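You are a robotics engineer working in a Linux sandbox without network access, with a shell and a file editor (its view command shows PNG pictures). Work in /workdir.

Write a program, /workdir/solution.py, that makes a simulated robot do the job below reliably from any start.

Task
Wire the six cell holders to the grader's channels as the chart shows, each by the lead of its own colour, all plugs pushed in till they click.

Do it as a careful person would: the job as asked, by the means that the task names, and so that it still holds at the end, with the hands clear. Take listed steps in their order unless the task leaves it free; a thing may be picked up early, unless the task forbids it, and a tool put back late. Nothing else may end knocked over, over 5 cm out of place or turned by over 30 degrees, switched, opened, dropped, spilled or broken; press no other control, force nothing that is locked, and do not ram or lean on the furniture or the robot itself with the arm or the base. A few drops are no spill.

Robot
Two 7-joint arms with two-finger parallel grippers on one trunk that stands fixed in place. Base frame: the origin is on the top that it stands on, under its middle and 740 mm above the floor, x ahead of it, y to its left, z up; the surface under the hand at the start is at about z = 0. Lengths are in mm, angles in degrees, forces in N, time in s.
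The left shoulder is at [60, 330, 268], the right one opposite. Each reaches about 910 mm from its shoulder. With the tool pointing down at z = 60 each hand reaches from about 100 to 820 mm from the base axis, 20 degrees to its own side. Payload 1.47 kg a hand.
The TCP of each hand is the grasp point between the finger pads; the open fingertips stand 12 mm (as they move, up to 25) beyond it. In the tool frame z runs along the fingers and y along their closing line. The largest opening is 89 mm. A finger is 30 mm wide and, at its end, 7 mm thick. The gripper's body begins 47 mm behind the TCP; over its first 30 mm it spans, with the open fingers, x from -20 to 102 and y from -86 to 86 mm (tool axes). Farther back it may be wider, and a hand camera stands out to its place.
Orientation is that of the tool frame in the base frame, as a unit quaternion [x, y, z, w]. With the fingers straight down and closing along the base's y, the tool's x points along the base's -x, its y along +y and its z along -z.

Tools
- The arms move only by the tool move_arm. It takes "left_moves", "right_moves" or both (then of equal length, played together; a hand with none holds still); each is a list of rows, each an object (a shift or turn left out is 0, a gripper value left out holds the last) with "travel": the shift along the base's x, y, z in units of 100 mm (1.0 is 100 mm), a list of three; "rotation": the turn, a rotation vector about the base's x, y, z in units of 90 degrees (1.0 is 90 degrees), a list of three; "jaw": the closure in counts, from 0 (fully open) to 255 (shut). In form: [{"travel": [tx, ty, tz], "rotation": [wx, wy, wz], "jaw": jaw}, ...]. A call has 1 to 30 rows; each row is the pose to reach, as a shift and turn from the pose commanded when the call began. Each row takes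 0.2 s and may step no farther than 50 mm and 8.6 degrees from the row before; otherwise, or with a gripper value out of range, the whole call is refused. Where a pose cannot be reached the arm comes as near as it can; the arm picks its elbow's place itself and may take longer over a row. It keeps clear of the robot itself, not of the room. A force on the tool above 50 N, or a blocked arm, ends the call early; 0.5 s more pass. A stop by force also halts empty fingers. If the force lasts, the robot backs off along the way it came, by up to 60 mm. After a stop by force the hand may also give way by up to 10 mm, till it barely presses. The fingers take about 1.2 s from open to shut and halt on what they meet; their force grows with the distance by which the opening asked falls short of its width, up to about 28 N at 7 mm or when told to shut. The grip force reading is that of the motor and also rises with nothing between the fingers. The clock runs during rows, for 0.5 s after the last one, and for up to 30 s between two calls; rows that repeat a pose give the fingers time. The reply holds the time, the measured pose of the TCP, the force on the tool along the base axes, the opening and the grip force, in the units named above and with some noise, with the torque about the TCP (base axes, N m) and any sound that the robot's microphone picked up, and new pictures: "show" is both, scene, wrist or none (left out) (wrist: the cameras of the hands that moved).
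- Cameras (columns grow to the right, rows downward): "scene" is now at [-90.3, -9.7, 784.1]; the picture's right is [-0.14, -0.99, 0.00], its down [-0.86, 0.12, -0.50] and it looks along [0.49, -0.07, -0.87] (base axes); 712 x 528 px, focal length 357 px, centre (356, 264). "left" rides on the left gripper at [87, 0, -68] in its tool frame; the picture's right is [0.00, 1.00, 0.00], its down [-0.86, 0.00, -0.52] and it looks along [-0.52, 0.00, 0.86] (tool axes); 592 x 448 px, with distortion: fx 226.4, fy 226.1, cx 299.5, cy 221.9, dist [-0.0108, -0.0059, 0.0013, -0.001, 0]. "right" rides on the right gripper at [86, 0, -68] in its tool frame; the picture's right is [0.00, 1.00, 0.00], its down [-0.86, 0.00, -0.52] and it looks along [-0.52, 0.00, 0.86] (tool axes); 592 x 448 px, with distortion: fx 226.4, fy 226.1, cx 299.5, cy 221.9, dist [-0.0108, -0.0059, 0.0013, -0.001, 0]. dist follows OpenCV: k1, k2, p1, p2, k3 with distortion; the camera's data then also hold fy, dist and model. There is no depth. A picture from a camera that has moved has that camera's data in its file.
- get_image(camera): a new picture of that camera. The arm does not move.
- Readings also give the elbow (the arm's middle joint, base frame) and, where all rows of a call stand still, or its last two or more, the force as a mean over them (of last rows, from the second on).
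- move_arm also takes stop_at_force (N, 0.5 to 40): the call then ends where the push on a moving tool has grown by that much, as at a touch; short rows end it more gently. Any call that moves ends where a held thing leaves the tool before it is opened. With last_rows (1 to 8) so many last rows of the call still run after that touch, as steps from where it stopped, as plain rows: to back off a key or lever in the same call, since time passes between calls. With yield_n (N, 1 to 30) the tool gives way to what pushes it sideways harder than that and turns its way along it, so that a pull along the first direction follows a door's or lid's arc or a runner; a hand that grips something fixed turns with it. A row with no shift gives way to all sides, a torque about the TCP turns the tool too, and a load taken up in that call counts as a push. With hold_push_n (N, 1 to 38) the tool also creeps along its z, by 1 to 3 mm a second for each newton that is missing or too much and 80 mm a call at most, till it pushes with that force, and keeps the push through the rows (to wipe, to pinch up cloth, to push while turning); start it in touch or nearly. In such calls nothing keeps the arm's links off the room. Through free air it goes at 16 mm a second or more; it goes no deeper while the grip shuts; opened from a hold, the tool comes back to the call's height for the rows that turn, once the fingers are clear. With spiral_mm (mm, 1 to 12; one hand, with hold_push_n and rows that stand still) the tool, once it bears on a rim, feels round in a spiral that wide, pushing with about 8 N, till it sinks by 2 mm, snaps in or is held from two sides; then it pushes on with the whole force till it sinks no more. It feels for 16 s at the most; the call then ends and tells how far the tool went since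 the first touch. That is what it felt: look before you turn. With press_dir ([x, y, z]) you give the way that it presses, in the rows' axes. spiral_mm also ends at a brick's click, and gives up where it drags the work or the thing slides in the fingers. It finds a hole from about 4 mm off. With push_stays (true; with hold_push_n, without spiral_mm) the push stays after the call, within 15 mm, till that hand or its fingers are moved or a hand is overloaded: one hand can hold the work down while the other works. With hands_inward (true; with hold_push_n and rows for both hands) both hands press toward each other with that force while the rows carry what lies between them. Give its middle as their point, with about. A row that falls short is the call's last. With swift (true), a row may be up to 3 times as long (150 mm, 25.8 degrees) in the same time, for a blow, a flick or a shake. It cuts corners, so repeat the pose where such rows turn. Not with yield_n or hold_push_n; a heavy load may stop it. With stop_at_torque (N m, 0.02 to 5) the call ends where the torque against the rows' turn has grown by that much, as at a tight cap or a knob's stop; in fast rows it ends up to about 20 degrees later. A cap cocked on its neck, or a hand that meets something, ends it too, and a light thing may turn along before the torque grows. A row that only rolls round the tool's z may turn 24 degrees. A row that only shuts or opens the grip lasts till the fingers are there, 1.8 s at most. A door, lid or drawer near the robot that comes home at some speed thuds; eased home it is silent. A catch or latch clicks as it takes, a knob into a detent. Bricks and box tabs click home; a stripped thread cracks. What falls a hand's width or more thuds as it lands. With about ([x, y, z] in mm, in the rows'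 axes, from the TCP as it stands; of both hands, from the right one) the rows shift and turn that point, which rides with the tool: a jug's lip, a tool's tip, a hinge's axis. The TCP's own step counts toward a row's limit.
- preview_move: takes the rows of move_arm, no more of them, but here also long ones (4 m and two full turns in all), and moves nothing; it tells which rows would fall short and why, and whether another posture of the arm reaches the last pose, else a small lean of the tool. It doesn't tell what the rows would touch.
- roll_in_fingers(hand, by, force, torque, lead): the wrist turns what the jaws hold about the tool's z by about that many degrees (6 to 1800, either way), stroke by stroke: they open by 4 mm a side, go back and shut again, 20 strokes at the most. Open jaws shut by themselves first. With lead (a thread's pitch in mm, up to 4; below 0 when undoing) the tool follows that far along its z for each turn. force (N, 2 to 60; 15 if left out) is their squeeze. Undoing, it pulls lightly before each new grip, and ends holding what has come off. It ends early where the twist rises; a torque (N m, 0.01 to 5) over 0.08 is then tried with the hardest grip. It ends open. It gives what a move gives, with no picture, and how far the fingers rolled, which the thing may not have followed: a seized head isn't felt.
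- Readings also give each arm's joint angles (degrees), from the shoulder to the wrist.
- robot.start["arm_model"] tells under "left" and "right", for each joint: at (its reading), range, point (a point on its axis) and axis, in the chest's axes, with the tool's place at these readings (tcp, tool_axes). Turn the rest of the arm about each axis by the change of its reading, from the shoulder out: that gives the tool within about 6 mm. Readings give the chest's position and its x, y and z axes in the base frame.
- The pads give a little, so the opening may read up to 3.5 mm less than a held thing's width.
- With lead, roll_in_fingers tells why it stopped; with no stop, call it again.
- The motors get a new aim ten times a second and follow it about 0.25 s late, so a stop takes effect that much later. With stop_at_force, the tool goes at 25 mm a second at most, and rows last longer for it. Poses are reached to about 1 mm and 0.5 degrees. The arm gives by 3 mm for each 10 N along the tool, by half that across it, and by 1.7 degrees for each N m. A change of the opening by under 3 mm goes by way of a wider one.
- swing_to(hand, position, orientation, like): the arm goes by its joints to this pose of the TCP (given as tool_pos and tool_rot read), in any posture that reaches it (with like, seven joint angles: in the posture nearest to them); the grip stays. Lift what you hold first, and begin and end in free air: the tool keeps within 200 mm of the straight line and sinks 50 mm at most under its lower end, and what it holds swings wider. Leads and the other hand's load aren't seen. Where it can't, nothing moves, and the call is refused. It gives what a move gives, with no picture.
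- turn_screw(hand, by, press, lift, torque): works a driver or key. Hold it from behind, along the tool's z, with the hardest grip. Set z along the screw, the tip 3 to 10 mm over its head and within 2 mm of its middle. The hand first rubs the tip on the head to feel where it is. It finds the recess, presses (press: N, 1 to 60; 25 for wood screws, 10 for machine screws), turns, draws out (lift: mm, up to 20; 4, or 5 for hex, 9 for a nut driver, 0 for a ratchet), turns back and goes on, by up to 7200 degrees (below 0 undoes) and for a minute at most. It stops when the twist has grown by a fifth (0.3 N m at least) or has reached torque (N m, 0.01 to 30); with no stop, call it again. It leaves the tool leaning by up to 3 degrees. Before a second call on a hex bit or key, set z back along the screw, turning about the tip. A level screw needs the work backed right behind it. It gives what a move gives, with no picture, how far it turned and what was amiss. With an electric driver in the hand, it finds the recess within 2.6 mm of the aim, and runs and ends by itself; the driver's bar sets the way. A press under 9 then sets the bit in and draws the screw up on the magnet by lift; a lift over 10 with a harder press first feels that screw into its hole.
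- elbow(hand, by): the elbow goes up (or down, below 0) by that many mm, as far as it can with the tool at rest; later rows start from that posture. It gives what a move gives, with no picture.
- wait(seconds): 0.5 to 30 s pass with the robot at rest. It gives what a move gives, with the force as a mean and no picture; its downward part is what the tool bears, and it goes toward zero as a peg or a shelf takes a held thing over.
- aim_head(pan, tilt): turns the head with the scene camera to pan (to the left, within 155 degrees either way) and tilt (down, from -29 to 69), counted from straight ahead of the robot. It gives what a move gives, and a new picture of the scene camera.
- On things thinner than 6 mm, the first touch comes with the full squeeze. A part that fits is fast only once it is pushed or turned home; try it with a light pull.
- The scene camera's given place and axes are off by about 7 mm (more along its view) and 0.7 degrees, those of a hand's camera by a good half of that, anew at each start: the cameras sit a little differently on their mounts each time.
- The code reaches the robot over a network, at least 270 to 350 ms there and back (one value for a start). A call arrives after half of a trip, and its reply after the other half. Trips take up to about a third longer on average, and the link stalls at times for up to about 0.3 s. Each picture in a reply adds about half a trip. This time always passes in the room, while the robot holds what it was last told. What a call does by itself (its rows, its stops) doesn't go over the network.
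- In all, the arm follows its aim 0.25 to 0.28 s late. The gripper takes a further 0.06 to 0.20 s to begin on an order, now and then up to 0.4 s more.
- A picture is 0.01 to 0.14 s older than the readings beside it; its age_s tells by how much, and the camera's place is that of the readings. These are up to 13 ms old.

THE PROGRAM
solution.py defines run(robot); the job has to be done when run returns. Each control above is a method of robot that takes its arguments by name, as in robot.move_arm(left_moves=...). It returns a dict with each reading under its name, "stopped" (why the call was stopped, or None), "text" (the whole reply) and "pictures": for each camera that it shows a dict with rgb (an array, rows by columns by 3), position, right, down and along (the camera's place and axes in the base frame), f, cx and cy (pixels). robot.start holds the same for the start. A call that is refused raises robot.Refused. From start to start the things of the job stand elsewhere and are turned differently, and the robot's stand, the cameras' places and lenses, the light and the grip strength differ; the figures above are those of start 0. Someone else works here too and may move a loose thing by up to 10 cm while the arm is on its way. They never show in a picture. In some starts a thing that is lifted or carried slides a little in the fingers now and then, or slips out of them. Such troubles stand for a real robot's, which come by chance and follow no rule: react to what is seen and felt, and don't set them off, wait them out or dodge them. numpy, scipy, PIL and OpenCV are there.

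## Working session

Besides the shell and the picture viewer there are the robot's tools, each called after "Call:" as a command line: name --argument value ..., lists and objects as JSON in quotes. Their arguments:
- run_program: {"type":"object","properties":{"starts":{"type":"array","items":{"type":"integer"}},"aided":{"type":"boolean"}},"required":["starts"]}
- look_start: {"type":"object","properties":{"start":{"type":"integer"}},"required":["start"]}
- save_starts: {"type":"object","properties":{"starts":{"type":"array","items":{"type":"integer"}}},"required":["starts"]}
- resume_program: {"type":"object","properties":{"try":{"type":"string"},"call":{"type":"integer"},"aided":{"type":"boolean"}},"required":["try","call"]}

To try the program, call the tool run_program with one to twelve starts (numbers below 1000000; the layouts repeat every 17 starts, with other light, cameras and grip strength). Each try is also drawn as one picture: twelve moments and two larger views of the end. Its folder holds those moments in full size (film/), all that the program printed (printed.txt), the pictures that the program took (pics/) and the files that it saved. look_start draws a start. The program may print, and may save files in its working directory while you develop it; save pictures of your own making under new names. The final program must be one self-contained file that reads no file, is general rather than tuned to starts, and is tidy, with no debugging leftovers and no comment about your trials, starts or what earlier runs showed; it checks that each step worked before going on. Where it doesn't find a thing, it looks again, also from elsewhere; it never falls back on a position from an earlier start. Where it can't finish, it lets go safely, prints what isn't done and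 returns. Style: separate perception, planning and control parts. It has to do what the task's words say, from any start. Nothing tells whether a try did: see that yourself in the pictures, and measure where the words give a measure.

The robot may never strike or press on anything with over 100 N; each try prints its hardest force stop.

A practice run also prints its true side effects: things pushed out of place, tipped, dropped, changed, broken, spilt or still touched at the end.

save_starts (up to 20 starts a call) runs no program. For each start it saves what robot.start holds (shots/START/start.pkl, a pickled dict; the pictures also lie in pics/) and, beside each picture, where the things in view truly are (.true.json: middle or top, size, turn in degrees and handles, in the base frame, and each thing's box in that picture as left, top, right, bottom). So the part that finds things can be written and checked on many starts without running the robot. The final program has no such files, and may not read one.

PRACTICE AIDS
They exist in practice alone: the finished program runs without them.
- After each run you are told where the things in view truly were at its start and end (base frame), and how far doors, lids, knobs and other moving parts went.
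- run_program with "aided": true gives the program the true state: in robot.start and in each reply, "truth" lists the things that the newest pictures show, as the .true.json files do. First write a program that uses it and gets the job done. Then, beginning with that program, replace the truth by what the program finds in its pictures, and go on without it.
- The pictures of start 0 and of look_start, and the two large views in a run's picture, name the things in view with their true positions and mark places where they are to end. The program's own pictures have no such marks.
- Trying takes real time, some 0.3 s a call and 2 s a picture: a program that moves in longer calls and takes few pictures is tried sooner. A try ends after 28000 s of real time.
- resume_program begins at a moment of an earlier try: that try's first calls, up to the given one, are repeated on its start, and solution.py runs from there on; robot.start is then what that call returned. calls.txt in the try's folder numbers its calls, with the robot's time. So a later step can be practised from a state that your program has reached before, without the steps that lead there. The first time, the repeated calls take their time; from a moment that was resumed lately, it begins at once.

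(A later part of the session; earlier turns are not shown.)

View /workdir/runs/024_start38/film.png

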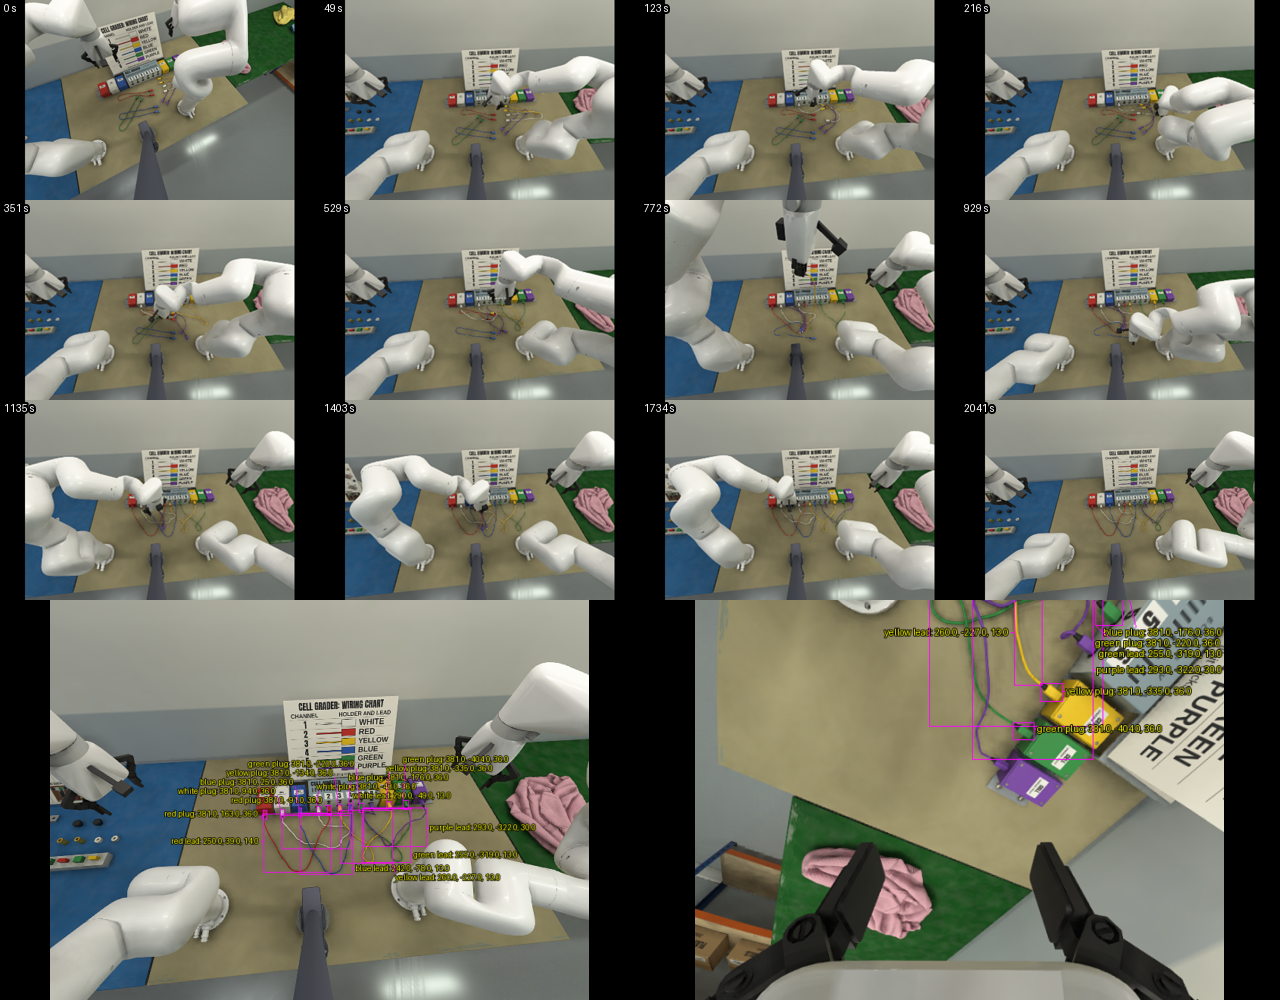

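```bash
cd /workdir; wc -l src/*.py; cat src/e_control.py
```

```text
  179 src/a_model.py
  291 src/b_perception.py
  355 src/c_plugs.py
  489 src/d_planning.py
  247 src/e_control.py
  519 src/f_job.py
 2080 total


# ======================================================================================
# Control
# ======================================================================================

LIGHT_PULL = 3.5
SAFE_PULL = 5.5  # under what draws a plug from its socket


class Setback(Exception):
    """A step did not work; the job goes on from a new look at the bench."""


class Snag(Setback):
    """A cable holds back what the hand carries."""


class OutOfReach(Setback):
    """This arm cannot do the step, though the other one may."""


class GiveUp(Exception):
    """The job cannot go on."""


class Rig:
    """The robot, its newest readings and the sounds that have not been dealt with yet."""

    def __init__(self, robot):
        self.robot = robot
        self.readings = dict(robot.start)
        self.sounds = []
        self.hardest_tug = 0.0

    def call(self, control, **arguments):
        reply = getattr(self.robot, control)(**arguments)
        self.readings.update(reply)
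        if reply.get("heard"):
            self.sounds.append(str(reply["heard"]))
        return reply

    def heard(self, sound):
        """Whether this sound has come since it was last asked for."""
        others = [text.replace(sound, "") for text in self.sounds]
        came, self.sounds = others != self.sounds, [text for text in others if text]
        return came

    def arm(self, side):
        start = self.robot.start
        chest = Frame(np.array(start["chest position"]), np.array(start["chest axes"]).T)
        return Arm(side, chest.carrying(level_frame(start["arm_model"][side]["point"][0], 0)))


class Hand:
    """One arm with its gripper and camera."""

    def __init__(self, rig, side):
        self.rig, self.side = rig, side
        self.arm = rig.arm(side)
        self.mount = np.zeros(6)
        self.lag = np.zeros(6)  # of the measured state behind the commanded one
        self.gripping = False

    def reading(self, name):
        return self.rig.readings[f"{self.side}_{name}"]

    @property
    def pose(self):
        return Frame(np.array(self.reading("tool_pos"), float),
                     Rotation.from_quat(self.reading("tool_rot")).as_matrix())

    @property
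    def opening(self):
        return float(self.reading("width"))

    def solids(self):
        return [self.pose.to_base(part) for part in hand_parts(self.opening)]

    def state(self, pose):
        return np.r_[pose.origin, self.arm.angles(pose)]

    @property
    def commanded(self):
        state = self.state(self.pose) + self.lag
        return tool_pose(state[:3], *state[3:])

    def send(self, rows, goal=None, **options):
        """Play rows that end at a goal, or where they begin."""
        goal = goal or self.commanded
        reply = self.rig.call("move_arm", **{f"{self.side}_moves": rows}, **options)
        followed = not reply["stopped"] and self.miss(goal) < 6
        self.lag = 0.7 * followed * (self.state(goal) - self.state(self.pose))
        return reply

    def row(self, start, pose, opening):
        twist = Rotation.from_matrix(pose.axes @ start.axes.T).as_rotvec(degrees=True)
        row = {"travel": ((pose.origin - start.origin) / 100).tolist(),
               "rotation": (twist / 90).tolist()}
        if opening is not None:
            row["jaw"] = jaw_counts(opening)
        return row

    def steps(self, poses, stride):
        """Poses along straight lines through the given ones, each within a row of the last."""
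        states = [self.state(pose) for pose in (self.commanded, *poses)]
        for start, end in zip(states, states[1:]):
            change = end - start
            count = int(max(np.linalg.norm(change[:3]) / stride, np.abs(change[3:]).sum() / 7.0)) + 1
            for state in np.linspace(start, end, count + 1)[1:]:
                yield tool_pose(state[:3], *state[3:])

    def miss(self, pose):
        """The distance to a pose, counting a degree as three millimetres."""
        twist = Rotation.from_matrix(pose.axes @ self.pose.axes.T).magnitude()
        return max(np.linalg.norm(pose.origin - self.pose.origin), 3 * np.degrees(twist))

    def move(self, *poses, opening=None, stride=45.0, show="none", **options):
        """Go through the poses, till something stops the arm; returns the last reply."""
        steps = list(self.steps(poses, stride)) + [poses[-1]] * (show != "none")
        for batch in np.array_split(np.arange(len(steps)), len(steps) // 24 + 1):
            start, goal = self.commanded, steps[batch[-1]]
            reply = self.send([self.row(start, steps[i], opening) for i in batch], goal,
                              show=show if batch[-1] == len(steps) - 1 else "none", **options)
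            if reply["stopped"] or self.miss(goal) > 6:
                break
        return reply

    def settle(self, pose, tolerance):
        """Correct what the last move left over; tells whether the pose was reached."""
        for _ in range(2):
            if np.linalg.norm(pose.origin - self.pose.origin) < tolerance:
                break
            self.move(pose, stride=15.0)
        return self.miss(pose) < 3.5

    def way_to(self, pose, height):
        """The corners of a way to a pose that keeps at least at this height on its way across."""
        rise = [at_height(self.pose, height)] if self.pose.origin[2] < height - 5 else []
        over = [at_height(pose, height)] if pose.origin[2] < height - 5 else []
        return [*rise, *over, pose]

    def lift_off(self):
        """Leave the bench gently; if a cable comes along, give way and open wider to shed it."""
        for _ in range(3):
            if self.pose.origin[2] > CARRY_HEIGHT - 20:
                return
            start = self.pose
            if self.move(at_height(start, CRUISE_HEIGHT), stride=25, stop_at_force=LIGHT_PULL)["stopped"]:
                log("shed", self.pose.origin, self.reading("force"))
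                self.pull()
                self.set_fingers(self.opening + 8)
                self.move(at_height(start, (start.origin[2] + self.pose.origin[2]) / 2), stride=15)

    def rise(self, height):
        """Go up; where the robot itself is in the way, slant toward the open middle."""
        if height > CARRY_HEIGHT:
            self.lift_off()
        middle = np.array([330.0, 100.0 * SIDES[self.side], 0.0])
        for slant in (0.0, 0.2, 0.4):
            if self.pose.origin[2] < height - 20:
                self.move(at_height(moved(self.pose, slant * (middle - self.pose.origin)), height),
                          stride=30)

    def travel(self, pose, height=CRUISE_HEIGHT, **options):
        """Go to a pose with empty fingers, which change their opening only once they are up."""
        for attempt in range(2):
            self.rise(height)
            if attempt:
                self.withdraw()
            reply = self.move(*self.way_to(pose, height), **options)
            if self.miss(pose) < 8:
                return reply
        raise OutOfReach(f"the {self.side} arm cannot get there")

    def withdraw(self):
        """Go to the ready pose. A shoulder may overhang the hand; then first get level away."""
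        ready = ready_pose(self.side)
        for shift in ((0, 0, 0), (45, 0, 0), (30, -30, -10), (0, 45, -10)):
            if self.miss(ready) > 8 and (self.pose.origin[0] < 300 or not any(shift)):
                inward = [1, -np.sign(self.pose.origin[1]), 1]
                self.move(moved(self.pose, np.multiply(shift, inward)))
                self.move(ready)
        self.swing_to(ready)

    def straighten(self):
        """High above the bench, bring the arm back to its usual posture if it has left that."""
        strayed = np.subtract(self.reading("joint angles"), self.arm.posture(self.pose))
        if self.pose.origin[2] > 230 and np.abs(strayed).max() > 55:
            self.swing_to(self.pose)

    def swing_to(self, pose):
        log("swing", self.pose.origin, np.array(self.reading("joint angles")))
        with suppress(self.rig.robot.Refused):
            self.rig.call("swing_to", hand=self.side, position=pose.origin.tolist(),
                          orientation=Rotation.from_matrix(pose.axes).as_quat().tolist(),
                          like=[float(angle) for angle in self.arm.posture(pose)])
        self.lag = np.zeros(6)

    def carry(self, pose):
        """Move slowly, and only creep while a cable pulls; tells whether the pose was reached."""
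        pull = 0.0
        for _ in range(8):
            if pull < 1.5:
                reply = self.move(pose, stride=25, stop_at_force=LIGHT_PULL)
            else:
                start, rest = self.state(self.pose), self.state(pose) - self.state(self.pose)
                state = start + rest * min(40 / self.miss(pose), 1)
                reply = self.move(tool_pose(state[:3], *state[3:]), stride=2,
                                  stop_at_force=max(SAFE_PULL - pull, 2))
            strained = reply["stopped"] or pull >= 1.5 or np.linalg.norm(self.reading("force")) > 2.5
            pull = self.pull() if strained else 0.0
            if pull > SAFE_PULL - 1.5:
                return False
            if self.miss(pose) < 5:
                return True
        return False

    def pull(self):
        """The mean force on the hand at rest."""
        self.send([{}] * 4)
        log("pull", self.reading("mean force"))
        pull = np.linalg.norm(self.reading("mean force"))
        self.rig.hardest_tug = max(self.rig.hardest_tug, pull)
        return pull

    def is_loaded(self, force):
        return np.linalg.norm(self.reading("force")) > force and self.pull() > force

    def picture_from(self, pose, **options):
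        return self.travel(pose, show="wrist", **options)["pictures"].get(self.side) or self.picture()

    def picture(self):
        return self.send([{}], show="wrist")["pictures"][self.side]

    def set_fingers(self, opening):
        self.send([{"jaw": jaw_counts(opening)}])
        self.gripping = opening == 0

    def push(self, way, force, spiral):
        """Press along a way with a force, feeling for a hole in a spiral that wide."""
        self.send([{}] * 15, hold_push_n=force, press_dir=way.tolist(), spiral_mm=spiral)
        self.lag = np.zeros(6)


def jaw_counts(opening):
    return int(round(255 * (1 - opening / FULL_OPENING)))
```

```bash
cd /workdir; cat src/f_job.py
```

```text
# ======================================================================================
# The job
# ======================================================================================

PLUG_WIDTHS = (11.0, 19.2)  # up to the diagonal, as a twisted cable may stand it on an edge
CABLE_WIDTHS = (1.0, 6.0)
STEP_COST = 260.0  # of one more step, in the planner's costs
DRAW_LENGTHS = (80, 130, 190, 250)
LONGEST_DRAW = 200  # that the rest of a lead allows once its other end is seated
PUSH_FORCE = 20.0
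WIDEST_GAP = 2.5
HEAD_AIMS = ((-5, 55), (-18, 48), (8, 48), (-5, 66))
MOST_ROUNDS = 60


class Job:
    def __init__(self, robot):
        self.rig = Rig(robot)
        self.hands = {side: Hand(self.rig, side) for side in SIDES}
        self.hand = None
        self.rail = self.planner = self.overview = None
        self.wanted = {}  # the lead's colour for each socket
        self.seated = set()
        self.doubted = set()  # seated, but perhaps pulled out a little since
        self.plugs = []
        self.failed = []  # plugs and pieces of cable that could not be taken, and by which sides
        self.vain_searches = 0
        self.draws = dict.fromkeys(COLOURS, 0)  # since a plug of that lead last went in
        self.hauls = dict.fromkeys(COLOURS, 0)
        self.hold = None  # the frame of the held plug in the tool frame

    # ---- getting to know the bench ----

    def survey(self):
        for hand in self.hands.values():
            hand.travel(parking_pose(hand.side), opening=FULL_OPENING)
            hand.straighten()
        rail, chart = self.read_bench()
        self.wanted = {**rail.holder_colours, **dict(zip(CHANNELS, chart))}
        self.rail = self.locate_sockets(rail)
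        self.planner = Planner(self.rail, [hand.arm for hand in self.hands.values()])

    def read_bench(self):
        for pan, tilt in HEAD_AIMS:
            view = View(self.rig.call("aim_head", pan=pan, tilt=tilt)["pictures"]["scene"])
            rail = find_rail(view)
            chart = rail and read_chart(view, rail)
            log("scene", rail and (rail.frame.origin, rail.frame.heading, list(rail.holder_colours.values())), chart)
            if chart:
                return rail, chart
        raise GiveUp("the holders or the chart could not be made out")

    def locate_sockets(self, rail):
        shots = []
        for side in SIDES:
            hand = self.use(side)
            for number in range(len(calibration_poses(rail, side))):
                picture = hand.picture_from(calibration_poses(rail, side)[number], height=0)
                shots.append((side, picture, hand.solids()))
                if len(shots) == 1:
                    rail = snap_rail(View(picture), rail) or rail
        rail, mounts, agreeing = calibrate(shots, rail)
        log("calibrated", rail.frame.origin, rail.frame.heading, mounts, agreeing, np.abs(rail.offsets).max())
        if min(agreeing.values()) < 10:
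            raise GiveUp("the sockets could not be made out")
        for side, mount in mounts.items():
            self.hands[side].mount = mount
        return rail

    def use(self, side):
        """The hand of this side, once the other one is out of its way."""
        if self.hand and self.hand.side != side:
            self.hand.travel(parking_pose(self.hand.side), height=160)
            self.hand.straighten()
        self.hand = self.hands[side]
        return self.hand

    def bench_view(self, picture):
        """A view with the robot, the rail and the seated plugs masked."""
        solids = self.hand.solids() + self.rail.solids()
        solids += [arm.shoulder.to_base(corners(*ARM_FOOT)) for arm in self.planner.arms]
        solids += [self.rail.seated_plug(index).to_base(PLUG_ROOM) for index in self.seated]
        return View(picture, self.hand.mount, solids)

    def sockets(self, colour):
        own = {index for index, wanted in self.wanted.items() if wanted == colour}
        return Sockets(open=sorted(own - self.seated), filled=sorted(own & self.seated))

    def obstacles(self, but=None):
        """The seated plugs and the loose ones, except the one that lies where this plug does."""
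        loose = [plug.frame for plug in self.plugs if not (but and but.is_same(plug, 11))]
        return Obstacles([self.rail.seated_plug(index) for index in self.seated], loose)

    def others(self, colour):
        """The seated plugs, and the loose ones of other leads."""
        return replace(self.obstacles(), loose=[plug.frame for plug in self.plugs if plug.colour != colour])

    def look_closely(self, task):
        """Views of a task's place from three sides."""
        hand = self.hand
        poses = self.planner.close_looks(hand.arm, task.target.frame.origin,
                                         hand.arm.angles(task.grasp.pose)[0])
        if poses is None:
            raise OutOfReach("there is no room to look")
        return [self.bench_view(hand.picture_from(pose, height=120, opening=FULL_OPENING))
                for pose in poses]

    # ---- choosing what to do next ----

    def wire(self):
        for _ in range(MOST_ROUNDS):
            task = None
            try:
                self.take_stock()
                if self.seated == set(self.wanted) and self.all_fast():
                    return
                task = self.next_task()
                log("task", type(task).__name__, task.target.colour, task.target.frame.origin, task.target.frame.heading, task.grasp.arm.side, task.grasp.arm.angles(task.grasp.pose), getattr(task, "socket", None) if isinstance(task, Pick) else task.target.along, getattr(task, "direct", None), "cost", task.cost, "HAUL" * getattr(task, "haul", False))
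                self.use(task.grasp.arm.side)
                if isinstance(task, Pick):
                    self.plug_in(task)
                else:
                    self.draw_out(task)
            except Setback as reason:
                log("SETBACK", reason)
                if task:
                    sides = [task.grasp.arm.side] if isinstance(reason, OutOfReach) else list(SIDES)
                    self.failed.append((task.target, sides))
                self.let_go()
        raise GiveUp("too many attempts were needed")

    def take_stock(self):
        """A tug on a cable may have loosened any plug; a pop tells that one has come off its catch."""
        popped = self.rig.heard("pop")
        if popped or self.rig.hardest_tug > LIGHT_PULL - 0.5:
            self.doubted |= self.seated
        self.rig.hardest_tug = 0.0
        if popped:
            self.inspect()

    def next_task(self):
        """The best thing to do; while a plug of its lead is not seen, look from elsewhere first."""
        ahead = self.rail.frame.origin[1]
        middle = np.mean([plug.frame.origin[1] for plug in self.plugs] or [ahead])
        for side, y, height in ((self.hand.side, middle, 330), ("left", 240, 300),
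                                ("right", -240, 300), ("right", ahead, 290)):
            task = self.best_task(side, y, height)
            if task and len(self.plugs_of(task.target.colour)) >= len(self.sockets(task.target.colour).open):
                break
        if task:
            return task
        self.vain_searches += 1
        if self.vain_searches > 3:
            raise GiveUp("no lead that can be taken is to be seen")
        self.inspect()
        raise Setback("a plug is missing")

    def best_task(self, side, y, height):
        """Look over the bench from there; returns the best thing to do, or None."""
        hand = self.use(side)
        picture = hand.picture_from(overview_pose(self.rail, side, y, height), opening=FULL_OPENING)
        self.overview = self.bench_view(picture)
        hand.straighten()
        colours = [colour for colour in COLOURS if self.sockets(colour).open]
        self.plugs = find_plugs(self.overview, self.rail, colours)
        log("plugs", [(p.colour, *p.frame.origin[:2].round().tolist(), round(p.frame.heading), round(p.body, 1)) for p in self.plugs])
        ranks = self.planner.ranks(self.plugs, {colour: self.sockets(colour).both for colour in colours})
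        log("ranks", {k: round(float(v), 1) for k, v in ranks.items()})
        tasks = [replace(task, cost=task.cost + STEP_COST * ranks[colour] - self.priority(colour))
                 for colour in colours
                 for task in (*self.picks_of(colour), *self.draws_of(colour), *self.restarts_of(colour))]
        return min(tasks, key=lambda task: task.cost, default=None)

    def priority(self, colour):
        """A lead that has been begun comes first."""
        return STEP_COST * (5 * bool(self.sockets(colour).filled) + bool(self.draws[colour]))

    def plugs_of(self, colour):
        return [plug for plug in self.plugs if plug.colour == colour]

    def picks_of(self, colour):
        sockets, plugs = self.sockets(colour), self.plugs_of(colour)
        for plug in plugs:
            twin = next((other for other in plugs if other is not plug), None)
            for pick in self.planner.picks(plug, sockets.open, self.obstacles(but=plug)):
                haul = not sockets.filled and not (twin and self.is_handy(twin, pick))
                risk = 0.4 * (1 - plug.body) + 0.2 * min(crossings(self.overview, plug), 2)
                risk += 0.7 if haul else 0.6 * self.planner.overhangs(pick.socket, twin) if twin else 0.0
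                risk += 1.2 * self.failures(plug, pick.grasp.arm.side)
                yield replace(pick, cost=pick.cost + STEP_COST * risk, haul=haul)

    def is_handy(self, plug, earlier):
        """Whether a plug can be taken from where it lies once its lead's other one is in."""
        obstacles = Obstacles([*self.obstacles().seated, self.rail.seated_plug(earlier.socket)],
                              [other.frame for other in self.plugs if other.colour != plug.colour])
        last_socket = self.sockets(plug.colour).other_than(earlier.socket)
        return (plug.body > 0.7 and not any(self.failures(plug, side) for side in SIDES)
                and any(self.planner.picks(plug, [last_socket], obstacles)))

    def draws_of(self, colour):
        view, draws = self.overview, self.draws[colour]
        longest = LONGEST_DRAW if self.sockets(colour).filled else CABLE_LENGTH
        for trace, arm in product(self.traces(colour), self.planner.arms):
            pieces = [(replace(spot, clutter=spot.clutter + self.failures(spot, arm.side)), NO_CABLES)
                      for spot in cable_spots(view, colour, trace) if spot.along < longest]
            draw = self.planner.draw(pieces, DRAW_LENGTHS[draws % len(DRAW_LENGTHS)], self.obstacles(), [arm])
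            if draw:
                yield replace(draw, cost=0.6 * draw.cost + STEP_COST * (1 + 0.6 * draws))

    def traces(self, colour):
        """A lead's cable from each loose end on, as far as it can be followed."""
        view, plugs = self.overview, self.plugs_of(colour)
        traces = [trace_cable(view, colour, plug.frame, self.rail.bench_z, 280) for plug in plugs]
        hard = self.vain_searches or any(self.failures(plug, side) > 1 for plug, side in product(plugs, SIDES))
        return traces + (trace_anywhere(view, self.rail, colour) if hard and not self.sockets(colour).filled else [])

    def restarts_of(self, colour):
        """Taking a lead's seated plug out again, to pull the rest free by that."""
        for socket in self.sockets(colour).filled:
            plug, grasp = Plug(colour, self.rail.seated_plug(socket)), self.planner.pressing_grasp(socket)
            risk = 2.2 + 0.7 * self.hauls[colour] + self.failures(plug, grasp.arm.side)
            yield Pick(plug, grasp, socket, True, STEP_COST * risk, haul=True)

    def failures(self, target, side):
        """How often an arm has failed to take this plug or piece of cable at this place."""
        return sum(type(other) is type(target) and other.is_same(target, 25) and side in sides
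                   for other, sides in self.failed)

    # ---- plugging in ----

    def plug_in(self, task):
        if task.socket in self.seated:
            self.unplug(task.socket)
        else:
            task = self.aim(task)
            self.grip_plug(task.grasp)
        start = self.hand.pose
        try:
            if task.haul and task.direct:
                self.haul(task)
            for again in (False, True) if task.direct else ():
                if self.insert(task.socket, again):
                    self.seated.add(task.socket)
                    self.draws[task.target.colour] = 0
                    return
        except Snag:
            self.lay_down(start)
            raise
        except Setback:
            if self.hold is None:
                raise
        self.lay_aside(task.target)

    def aim(self, task):
        """Take a close look at the plug; returns the task as that look has it."""
        hand, planned, bench_z = self.hand, task.target, self.rail.bench_z
        views = self.look_closely(task)
        plug = fit_plug(views, planned.colour, planned.frame.origin, bench_z, 22)
        log("close look", plug.frame.origin, plug.frame.heading, "dip", plug.frame.dip, plug.body, plug.boot)
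        if not plug.clear:
            raise Setback("the plug is no longer there")
        cables = find_cables(views, level_frame(plug.frame.origin, plug.frame.heading), bench_z)
        self.plugs = [other for other in self.plugs if not planned.is_same(other, 11)] + [plug]
        obstacles = replace(self.obstacles(but=plug), cables=about_plug(cables, plug))
        pick = min(self.planner.picks(plug, [task.socket], obstacles, [hand.arm]), default=None,
                   key=lambda pick: pick.cost + hand.miss(pick.grasp.pose) / 30)
        if pick is None:
            raise OutOfReach("the plug has no room")
        log("grasp", hand.arm.angles(pick.grasp.pose), "opening", pick.grasp.opening, "z", pick.grasp.pose.origin[2], "sweep", pick.grasp.sweep @ plug.frame.axes[:, 0], "hindrance", pick.grasp.hindrance, "direct", pick.direct)
        patience = 8 * self.failures(planned, hand.side) + 4 * self.draws[planned.colour]
        if pick.grasp.hindrance > 8 + patience:
            raise Setback("cables lie about the plug")
        return replace(pick, haul=task.haul)

    def come_down(self, pose, opening):
        """Lower the open fingers to a pose, the last bit gently."""
        hand, above = self.hand, backed(pose, 16)
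        hand.travel(backed(pose, HOVER), height=120, opening=opening)
        hand.move(above, stride=20, stop_at_force=2 * SAFE_PULL)
        if hand.is_loaded(1.9):
            raise Setback("a taut cable is in the fingers' way")
        if not hand.settle(above, 1.0):
            raise OutOfReach("the grasp is out of reach")
        hand.move(backed(pose, 4), backed(pose, 3), backed(pose, 2), backed(pose, 1), pose,
                  stride=4.5, stop_at_force=6)
        log("down", pose.to_local(hand.pose.origin), hand.reading("force"))
        if hand.pose.to_local(pose.origin)[2] > 3.2:
            raise Setback("something is under the fingers")

    def slide(self, pose):
        """Slide the lowered fingers to a pose; tells whether they got there."""
        for _ in range(2):
            if self.hand.miss(pose) > 4:
                self.hand.move(pose, stride=6, stop_at_force=SAFE_PULL)
        log("slid", pose.to_local(self.hand.pose.origin), self.hand.reading("force"))
        return self.hand.miss(pose) < 4

    def grip_plug(self, grasp):
        hand = self.hand
        self.come_down(grasp.entry, grasp.opening)
        if grasp.sweep.any() and not self.slide(grasp.pose):
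            raise Setback("the cables do not give way")
        hold = hand.pose.holding(grasp.pose.carrying(grasp.hold))
        hand.set_fingers(0)
        log("gripped", hand.opening, hand.pose.origin - grasp.pose.origin, hold.origin)
        if not PLUG_WIDTHS[0] < hand.opening < PLUG_WIDTHS[1]:
            raise Setback("the fingers did not close on the plug alone")
        self.hold = Frame(hold.origin * [1, 0, 1], grasp.hold.axes)
        hand.move(moved(hand.pose, 5 * UP), stride=3)

    def unplug(self, socket):
        hand, grasp = self.hand, self.planner.pressing_grasp(socket)
        self.come_down(grasp.pose, grasp.opening)
        hand.set_fingers(0)
        log("gripped", hand.opening)
        if hand.opening < PLUG_WIDTHS[0]:
            self.seated.discard(socket)
        if not PLUG_WIDTHS[0] < hand.opening < PLUG_WIDTHS[1]:
            raise Setback("the fingers did not close on the plug alone")
        out = moved(hand.pose, -25 * self.rail.frame.axes[:, 0])
        hand.move(out, stride=3, stop_at_force=PUSH_FORCE)
        log("note unplugged", hand.miss(out), self.rig.sounds)
        if not self.rig.heard("pop") and hand.miss(out) > 5:
            self.doubted.add(socket)
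            raise Setback("the plug does not come out")
        self.seated.discard(socket)
        self.hold = grasp.hold

    def carry_through(self, poses):
        for pose in poses:
            arrived = self.hand.carry(pose)
            if self.hand.opening < PLUG_WIDTHS[0]:
                self.hold = None
                raise Setback("the plug slipped out")
            if not arrived:
                raise Snag("the lead is caught")

    def carry_over(self, goal):
        self.carry_through(self.hand.way_to(goal, CARRY_HEIGHT))

    def haul(self, task):
        """Pull a whole lead out by the held plug, and lay it on top of the others."""
        hand, colour = self.hand, task.target.colour
        self.hauls[colour] += 1
        up, down = self.planner.hauling_way(hand.arm, hand.pose, self.hold, task.socket,
                                            self.sockets(colour).other_than(task.socket),
                                            lambda frames: crowding(self.overview, frames, 45, but=colour))
        log("haul", up[-1].carrying(squared(self.hold)).to_base(HANGING_TAIL))
        try:
            self.carry_through(up)
        except Snag:
            log("note snag at", hand.pose.origin)
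            down = down[-1:]
        dev_look(self)
        hand.move(*down, stride=14, stop_at_force=SAFE_PULL)

    def check_hold(self, socket, widely):
        """See how the plug sits in the fingers before its socket."""
        hand, level = self.hand, squared(self.hold)
        self.carry_over(self.planner.staging_pose(socket, level))
        rise, tip = find_held_plug(View(hand.picture(), hand.mount), hand.pose.carrying(level), widely)
        log("held", hand.opening, (float(rise), float(tip)), level.origin)
        self.hold = level.carrying(Frame(rise * UP, turn("y", tip)))

    def insert(self, socket, again):
        """Push the plug home and let go of it; tells whether it clicked.

        The second time, both the look at the plug and the feeling for the hole go wider.
        """
        hand, inward = self.hand, self.rail.frame.axes[:, 0]
        self.check_hold(socket, widely=again)
        home = self.planner.insertion_pose(socket, self.hold, self.obstacles())
        if home is None:
            log("sits badly")
            raise Setback("the plug sits badly in the fingers")
        before = moved(home, -15 * inward)
        self.carry_over(before)
        hand.settle(before, 0.7)
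        self.rig.heard("snap")
        hand.push(inward, PUSH_FORCE, 7 if again else 4)
        log("pushed", hand.pose.origin - home.origin, self.rig.sounds, hand.opening)
        if self.rig.heard("snap") and (home.origin - hand.pose.origin) @ inward < 8:
            hand.set_fingers(WIDE_OPENING)
            self.hold = None
            return True
        hand.move(moved(hand.pose, -20 * inward), stride=5)
        return False

    # ---- laying things down ----

    def resting_pose(self, colour, hold, near, obstacles, tail):
        return self.planner.resting_pose(self.hand.arm, hold, near, self.sockets(colour), obstacles,
                                         lambda frames: crowding(self.overview, frames, tail, but=colour))

    def lay_aside(self, plug):
        """Lay the held plug in the open, so that it can be gripped anew."""
        pose = self.resting_pose(plug.colour, squared(self.hold), self.hand.pose,
                                 self.obstacles(but=plug), 60)
        if pose is None:
            raise Setback("there is no place for the plug")
        log("lay aside", pose.origin)
        ahead = pose.carrying(squared(self.hold)).axes[:, 0]
        self.carry_over(moved(pose, 45 * UP - 45 * ahead))
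        self.carry_through([moved(pose, 14 * UP)])
        self.let_go()

    def lay_down(self, pose):
        """Take what is held back to where it was gripped."""
        above = moved(pose, 14 * UP)
        height = min(self.hand.pose.origin[2], CARRY_HEIGHT)
        self.hand.move(*self.hand.way_to(above, height), stride=25, stop_at_force=SAFE_PULL)
        self.let_go()

    def let_go(self):
        """Lower what the fingers hold till it nearly touches the bench, and open them."""
        hand = self.hand
        if self.hold is not None:
            depth = max(self.hold.origin[2] + BODY_HALF[2], fingertip_depth(14) + 2)
            hand.move(at_height(hand.pose, self.rail.bench_z + depth + 1), stride=6, stop_at_force=4)
            self.hold = None
        if hand.gripping:
            hand.set_fingers(max(hand.opening + 8, NARROW_OPENING + 3))

    def draw_out(self, task):
        hand, colour = self.hand, task.target.colour
        self.draws[colour] += 1
        cables = find_cables(self.look_closely(task), task.target.frame, self.rail.bench_z)
        task = self.planner.draw(list(cable_pieces(cables, task.target)), task.target.along,
                                 self.obstacles(), [hand.arm])
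        log("cable", task and (task.target.frame.origin, task.target.frame.heading, task.target.along, task.grasp.hindrance))
        if task is None or task.grasp.hindrance > 3 * self.draws[colour] + 2:
            raise Setback("the cable does not lie free there")
        goal = self.resting_pose(colour, task.grasp.hold, task.grasp.pose, self.others(colour),
                                 task.target.along + 20)
        if goal is None:
            raise OutOfReach("there is no room to draw the lead out")
        self.come_down(task.grasp.pose, task.grasp.opening)
        hand.set_fingers(0)
        log("cable gripped", hand.opening, hand.pose.origin - task.grasp.pose.origin, hand.reading("force"), "goal", goal.origin, goal.to_base(task.grasp.hold.origin))
        if not CABLE_WIDTHS[0] < hand.opening < CABLE_WIDTHS[1]:
            raise Setback("the fingers did not close on the cable alone")
        self.hold = task.grasp.hold
        hand.move(moved(hand.pose, 5 * UP), stride=3)
        for pose in self.planner.drawing_way(task, goal, self.sockets(colour)):
            if not hand.carry(pose):
                raise Setback("the lead is caught")
        self.let_go()

    # ---- checking ----

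    def inspect(self):
        """Look at all sockets from above, and press each plug that does not look home."""
        unsure = {}
        for side, group in zip(("left", "left", "right"), np.reshape(range(len(SOCKET_Y)), (3, -1))):
            hand = self.use(side)
            picture = hand.picture_from(inspection_pose(self.rail, group), opening=FULL_OPENING)
            for index in map(int, group):
                gap = socket_gap(View(picture, hand.mount), self.rail, index, self.wanted[index])
                if (gap is None or gap > WIDEST_GAP) if index in self.seated else gap is not None:
                    unsure[index] = gap or 0.0
        for index, gap in unsure.items():
            self.press(index, gap)

    def press(self, socket, gap=0.0):
        """Feel whether a socket has its plug, and push that home.

        Where a cable keeps the fingers off, the gap that was seen has to tell.
        """
        inward = self.rail.frame.axes[:, 0]
        grasp = self.planner.pressing_grasp(socket)
        hand, pose = self.use(grasp.arm.side), moved(grasp.pose, -gap * inward)
        try:
            self.come_down(pose, grasp.opening)
        except Setback as reason:
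            log("note not pressed", socket, reason)
            (self.doubted.add if gap > WIDEST_GAP else self.doubted.discard)(socket)
            return
        hand.set_fingers(0)
        gripped = hand.opening > PLUG_WIDTHS[0]
        if gripped:
            hand.push(inward, PUSH_FORCE, 1)
        log("pressed", socket, gap, hand.opening, hand.pose.origin - grasp.pose.origin, self.rig.sounds)
        hand.set_fingers(WIDE_OPENING)
        self.doubted.discard(socket)
        (self.seated.add if gripped else self.seated.discard)(socket)

    def all_fast(self):
        for socket in sorted(self.doubted & self.seated):
            self.press(socket)
        self.inspect()
        return self.seated - self.doubted == set(self.wanted) and "pop" not in "".join(self.rig.sounds)

    def finish(self):
        if self.hand:
            self.let_go()
            self.hand.travel(parking_pose(self.hand.side), height=160)

    def left_to_do(self):
        names = [f"the {colour} plug of "
                 + (f"channel {CHANNELS.index(index) + 1}" if index in CHANNELS else "its holder")
                 for index, colour in sorted(self.wanted.items()) if index not in self.seated]
        return ", ".join(names) or ("making sure that all plugs are home" if self.wanted else "the wiring")


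def run(robot):
    job = Job(robot)
    try:
        job.survey()
        job.wire()
        print("All six leads are plugged in as the chart shows.")
    except (GiveUp, Setback, robot.Refused) as reason:
        print(f"Not done: {job.left_to_do()} ({reason}).")
    try:
        job.finish()
    except (Setback, robot.Refused) as reason:
        print(f"The arm is not parked ({reason}).")
    log("END", sorted(job.seated), "failed", len(job.failed))
```

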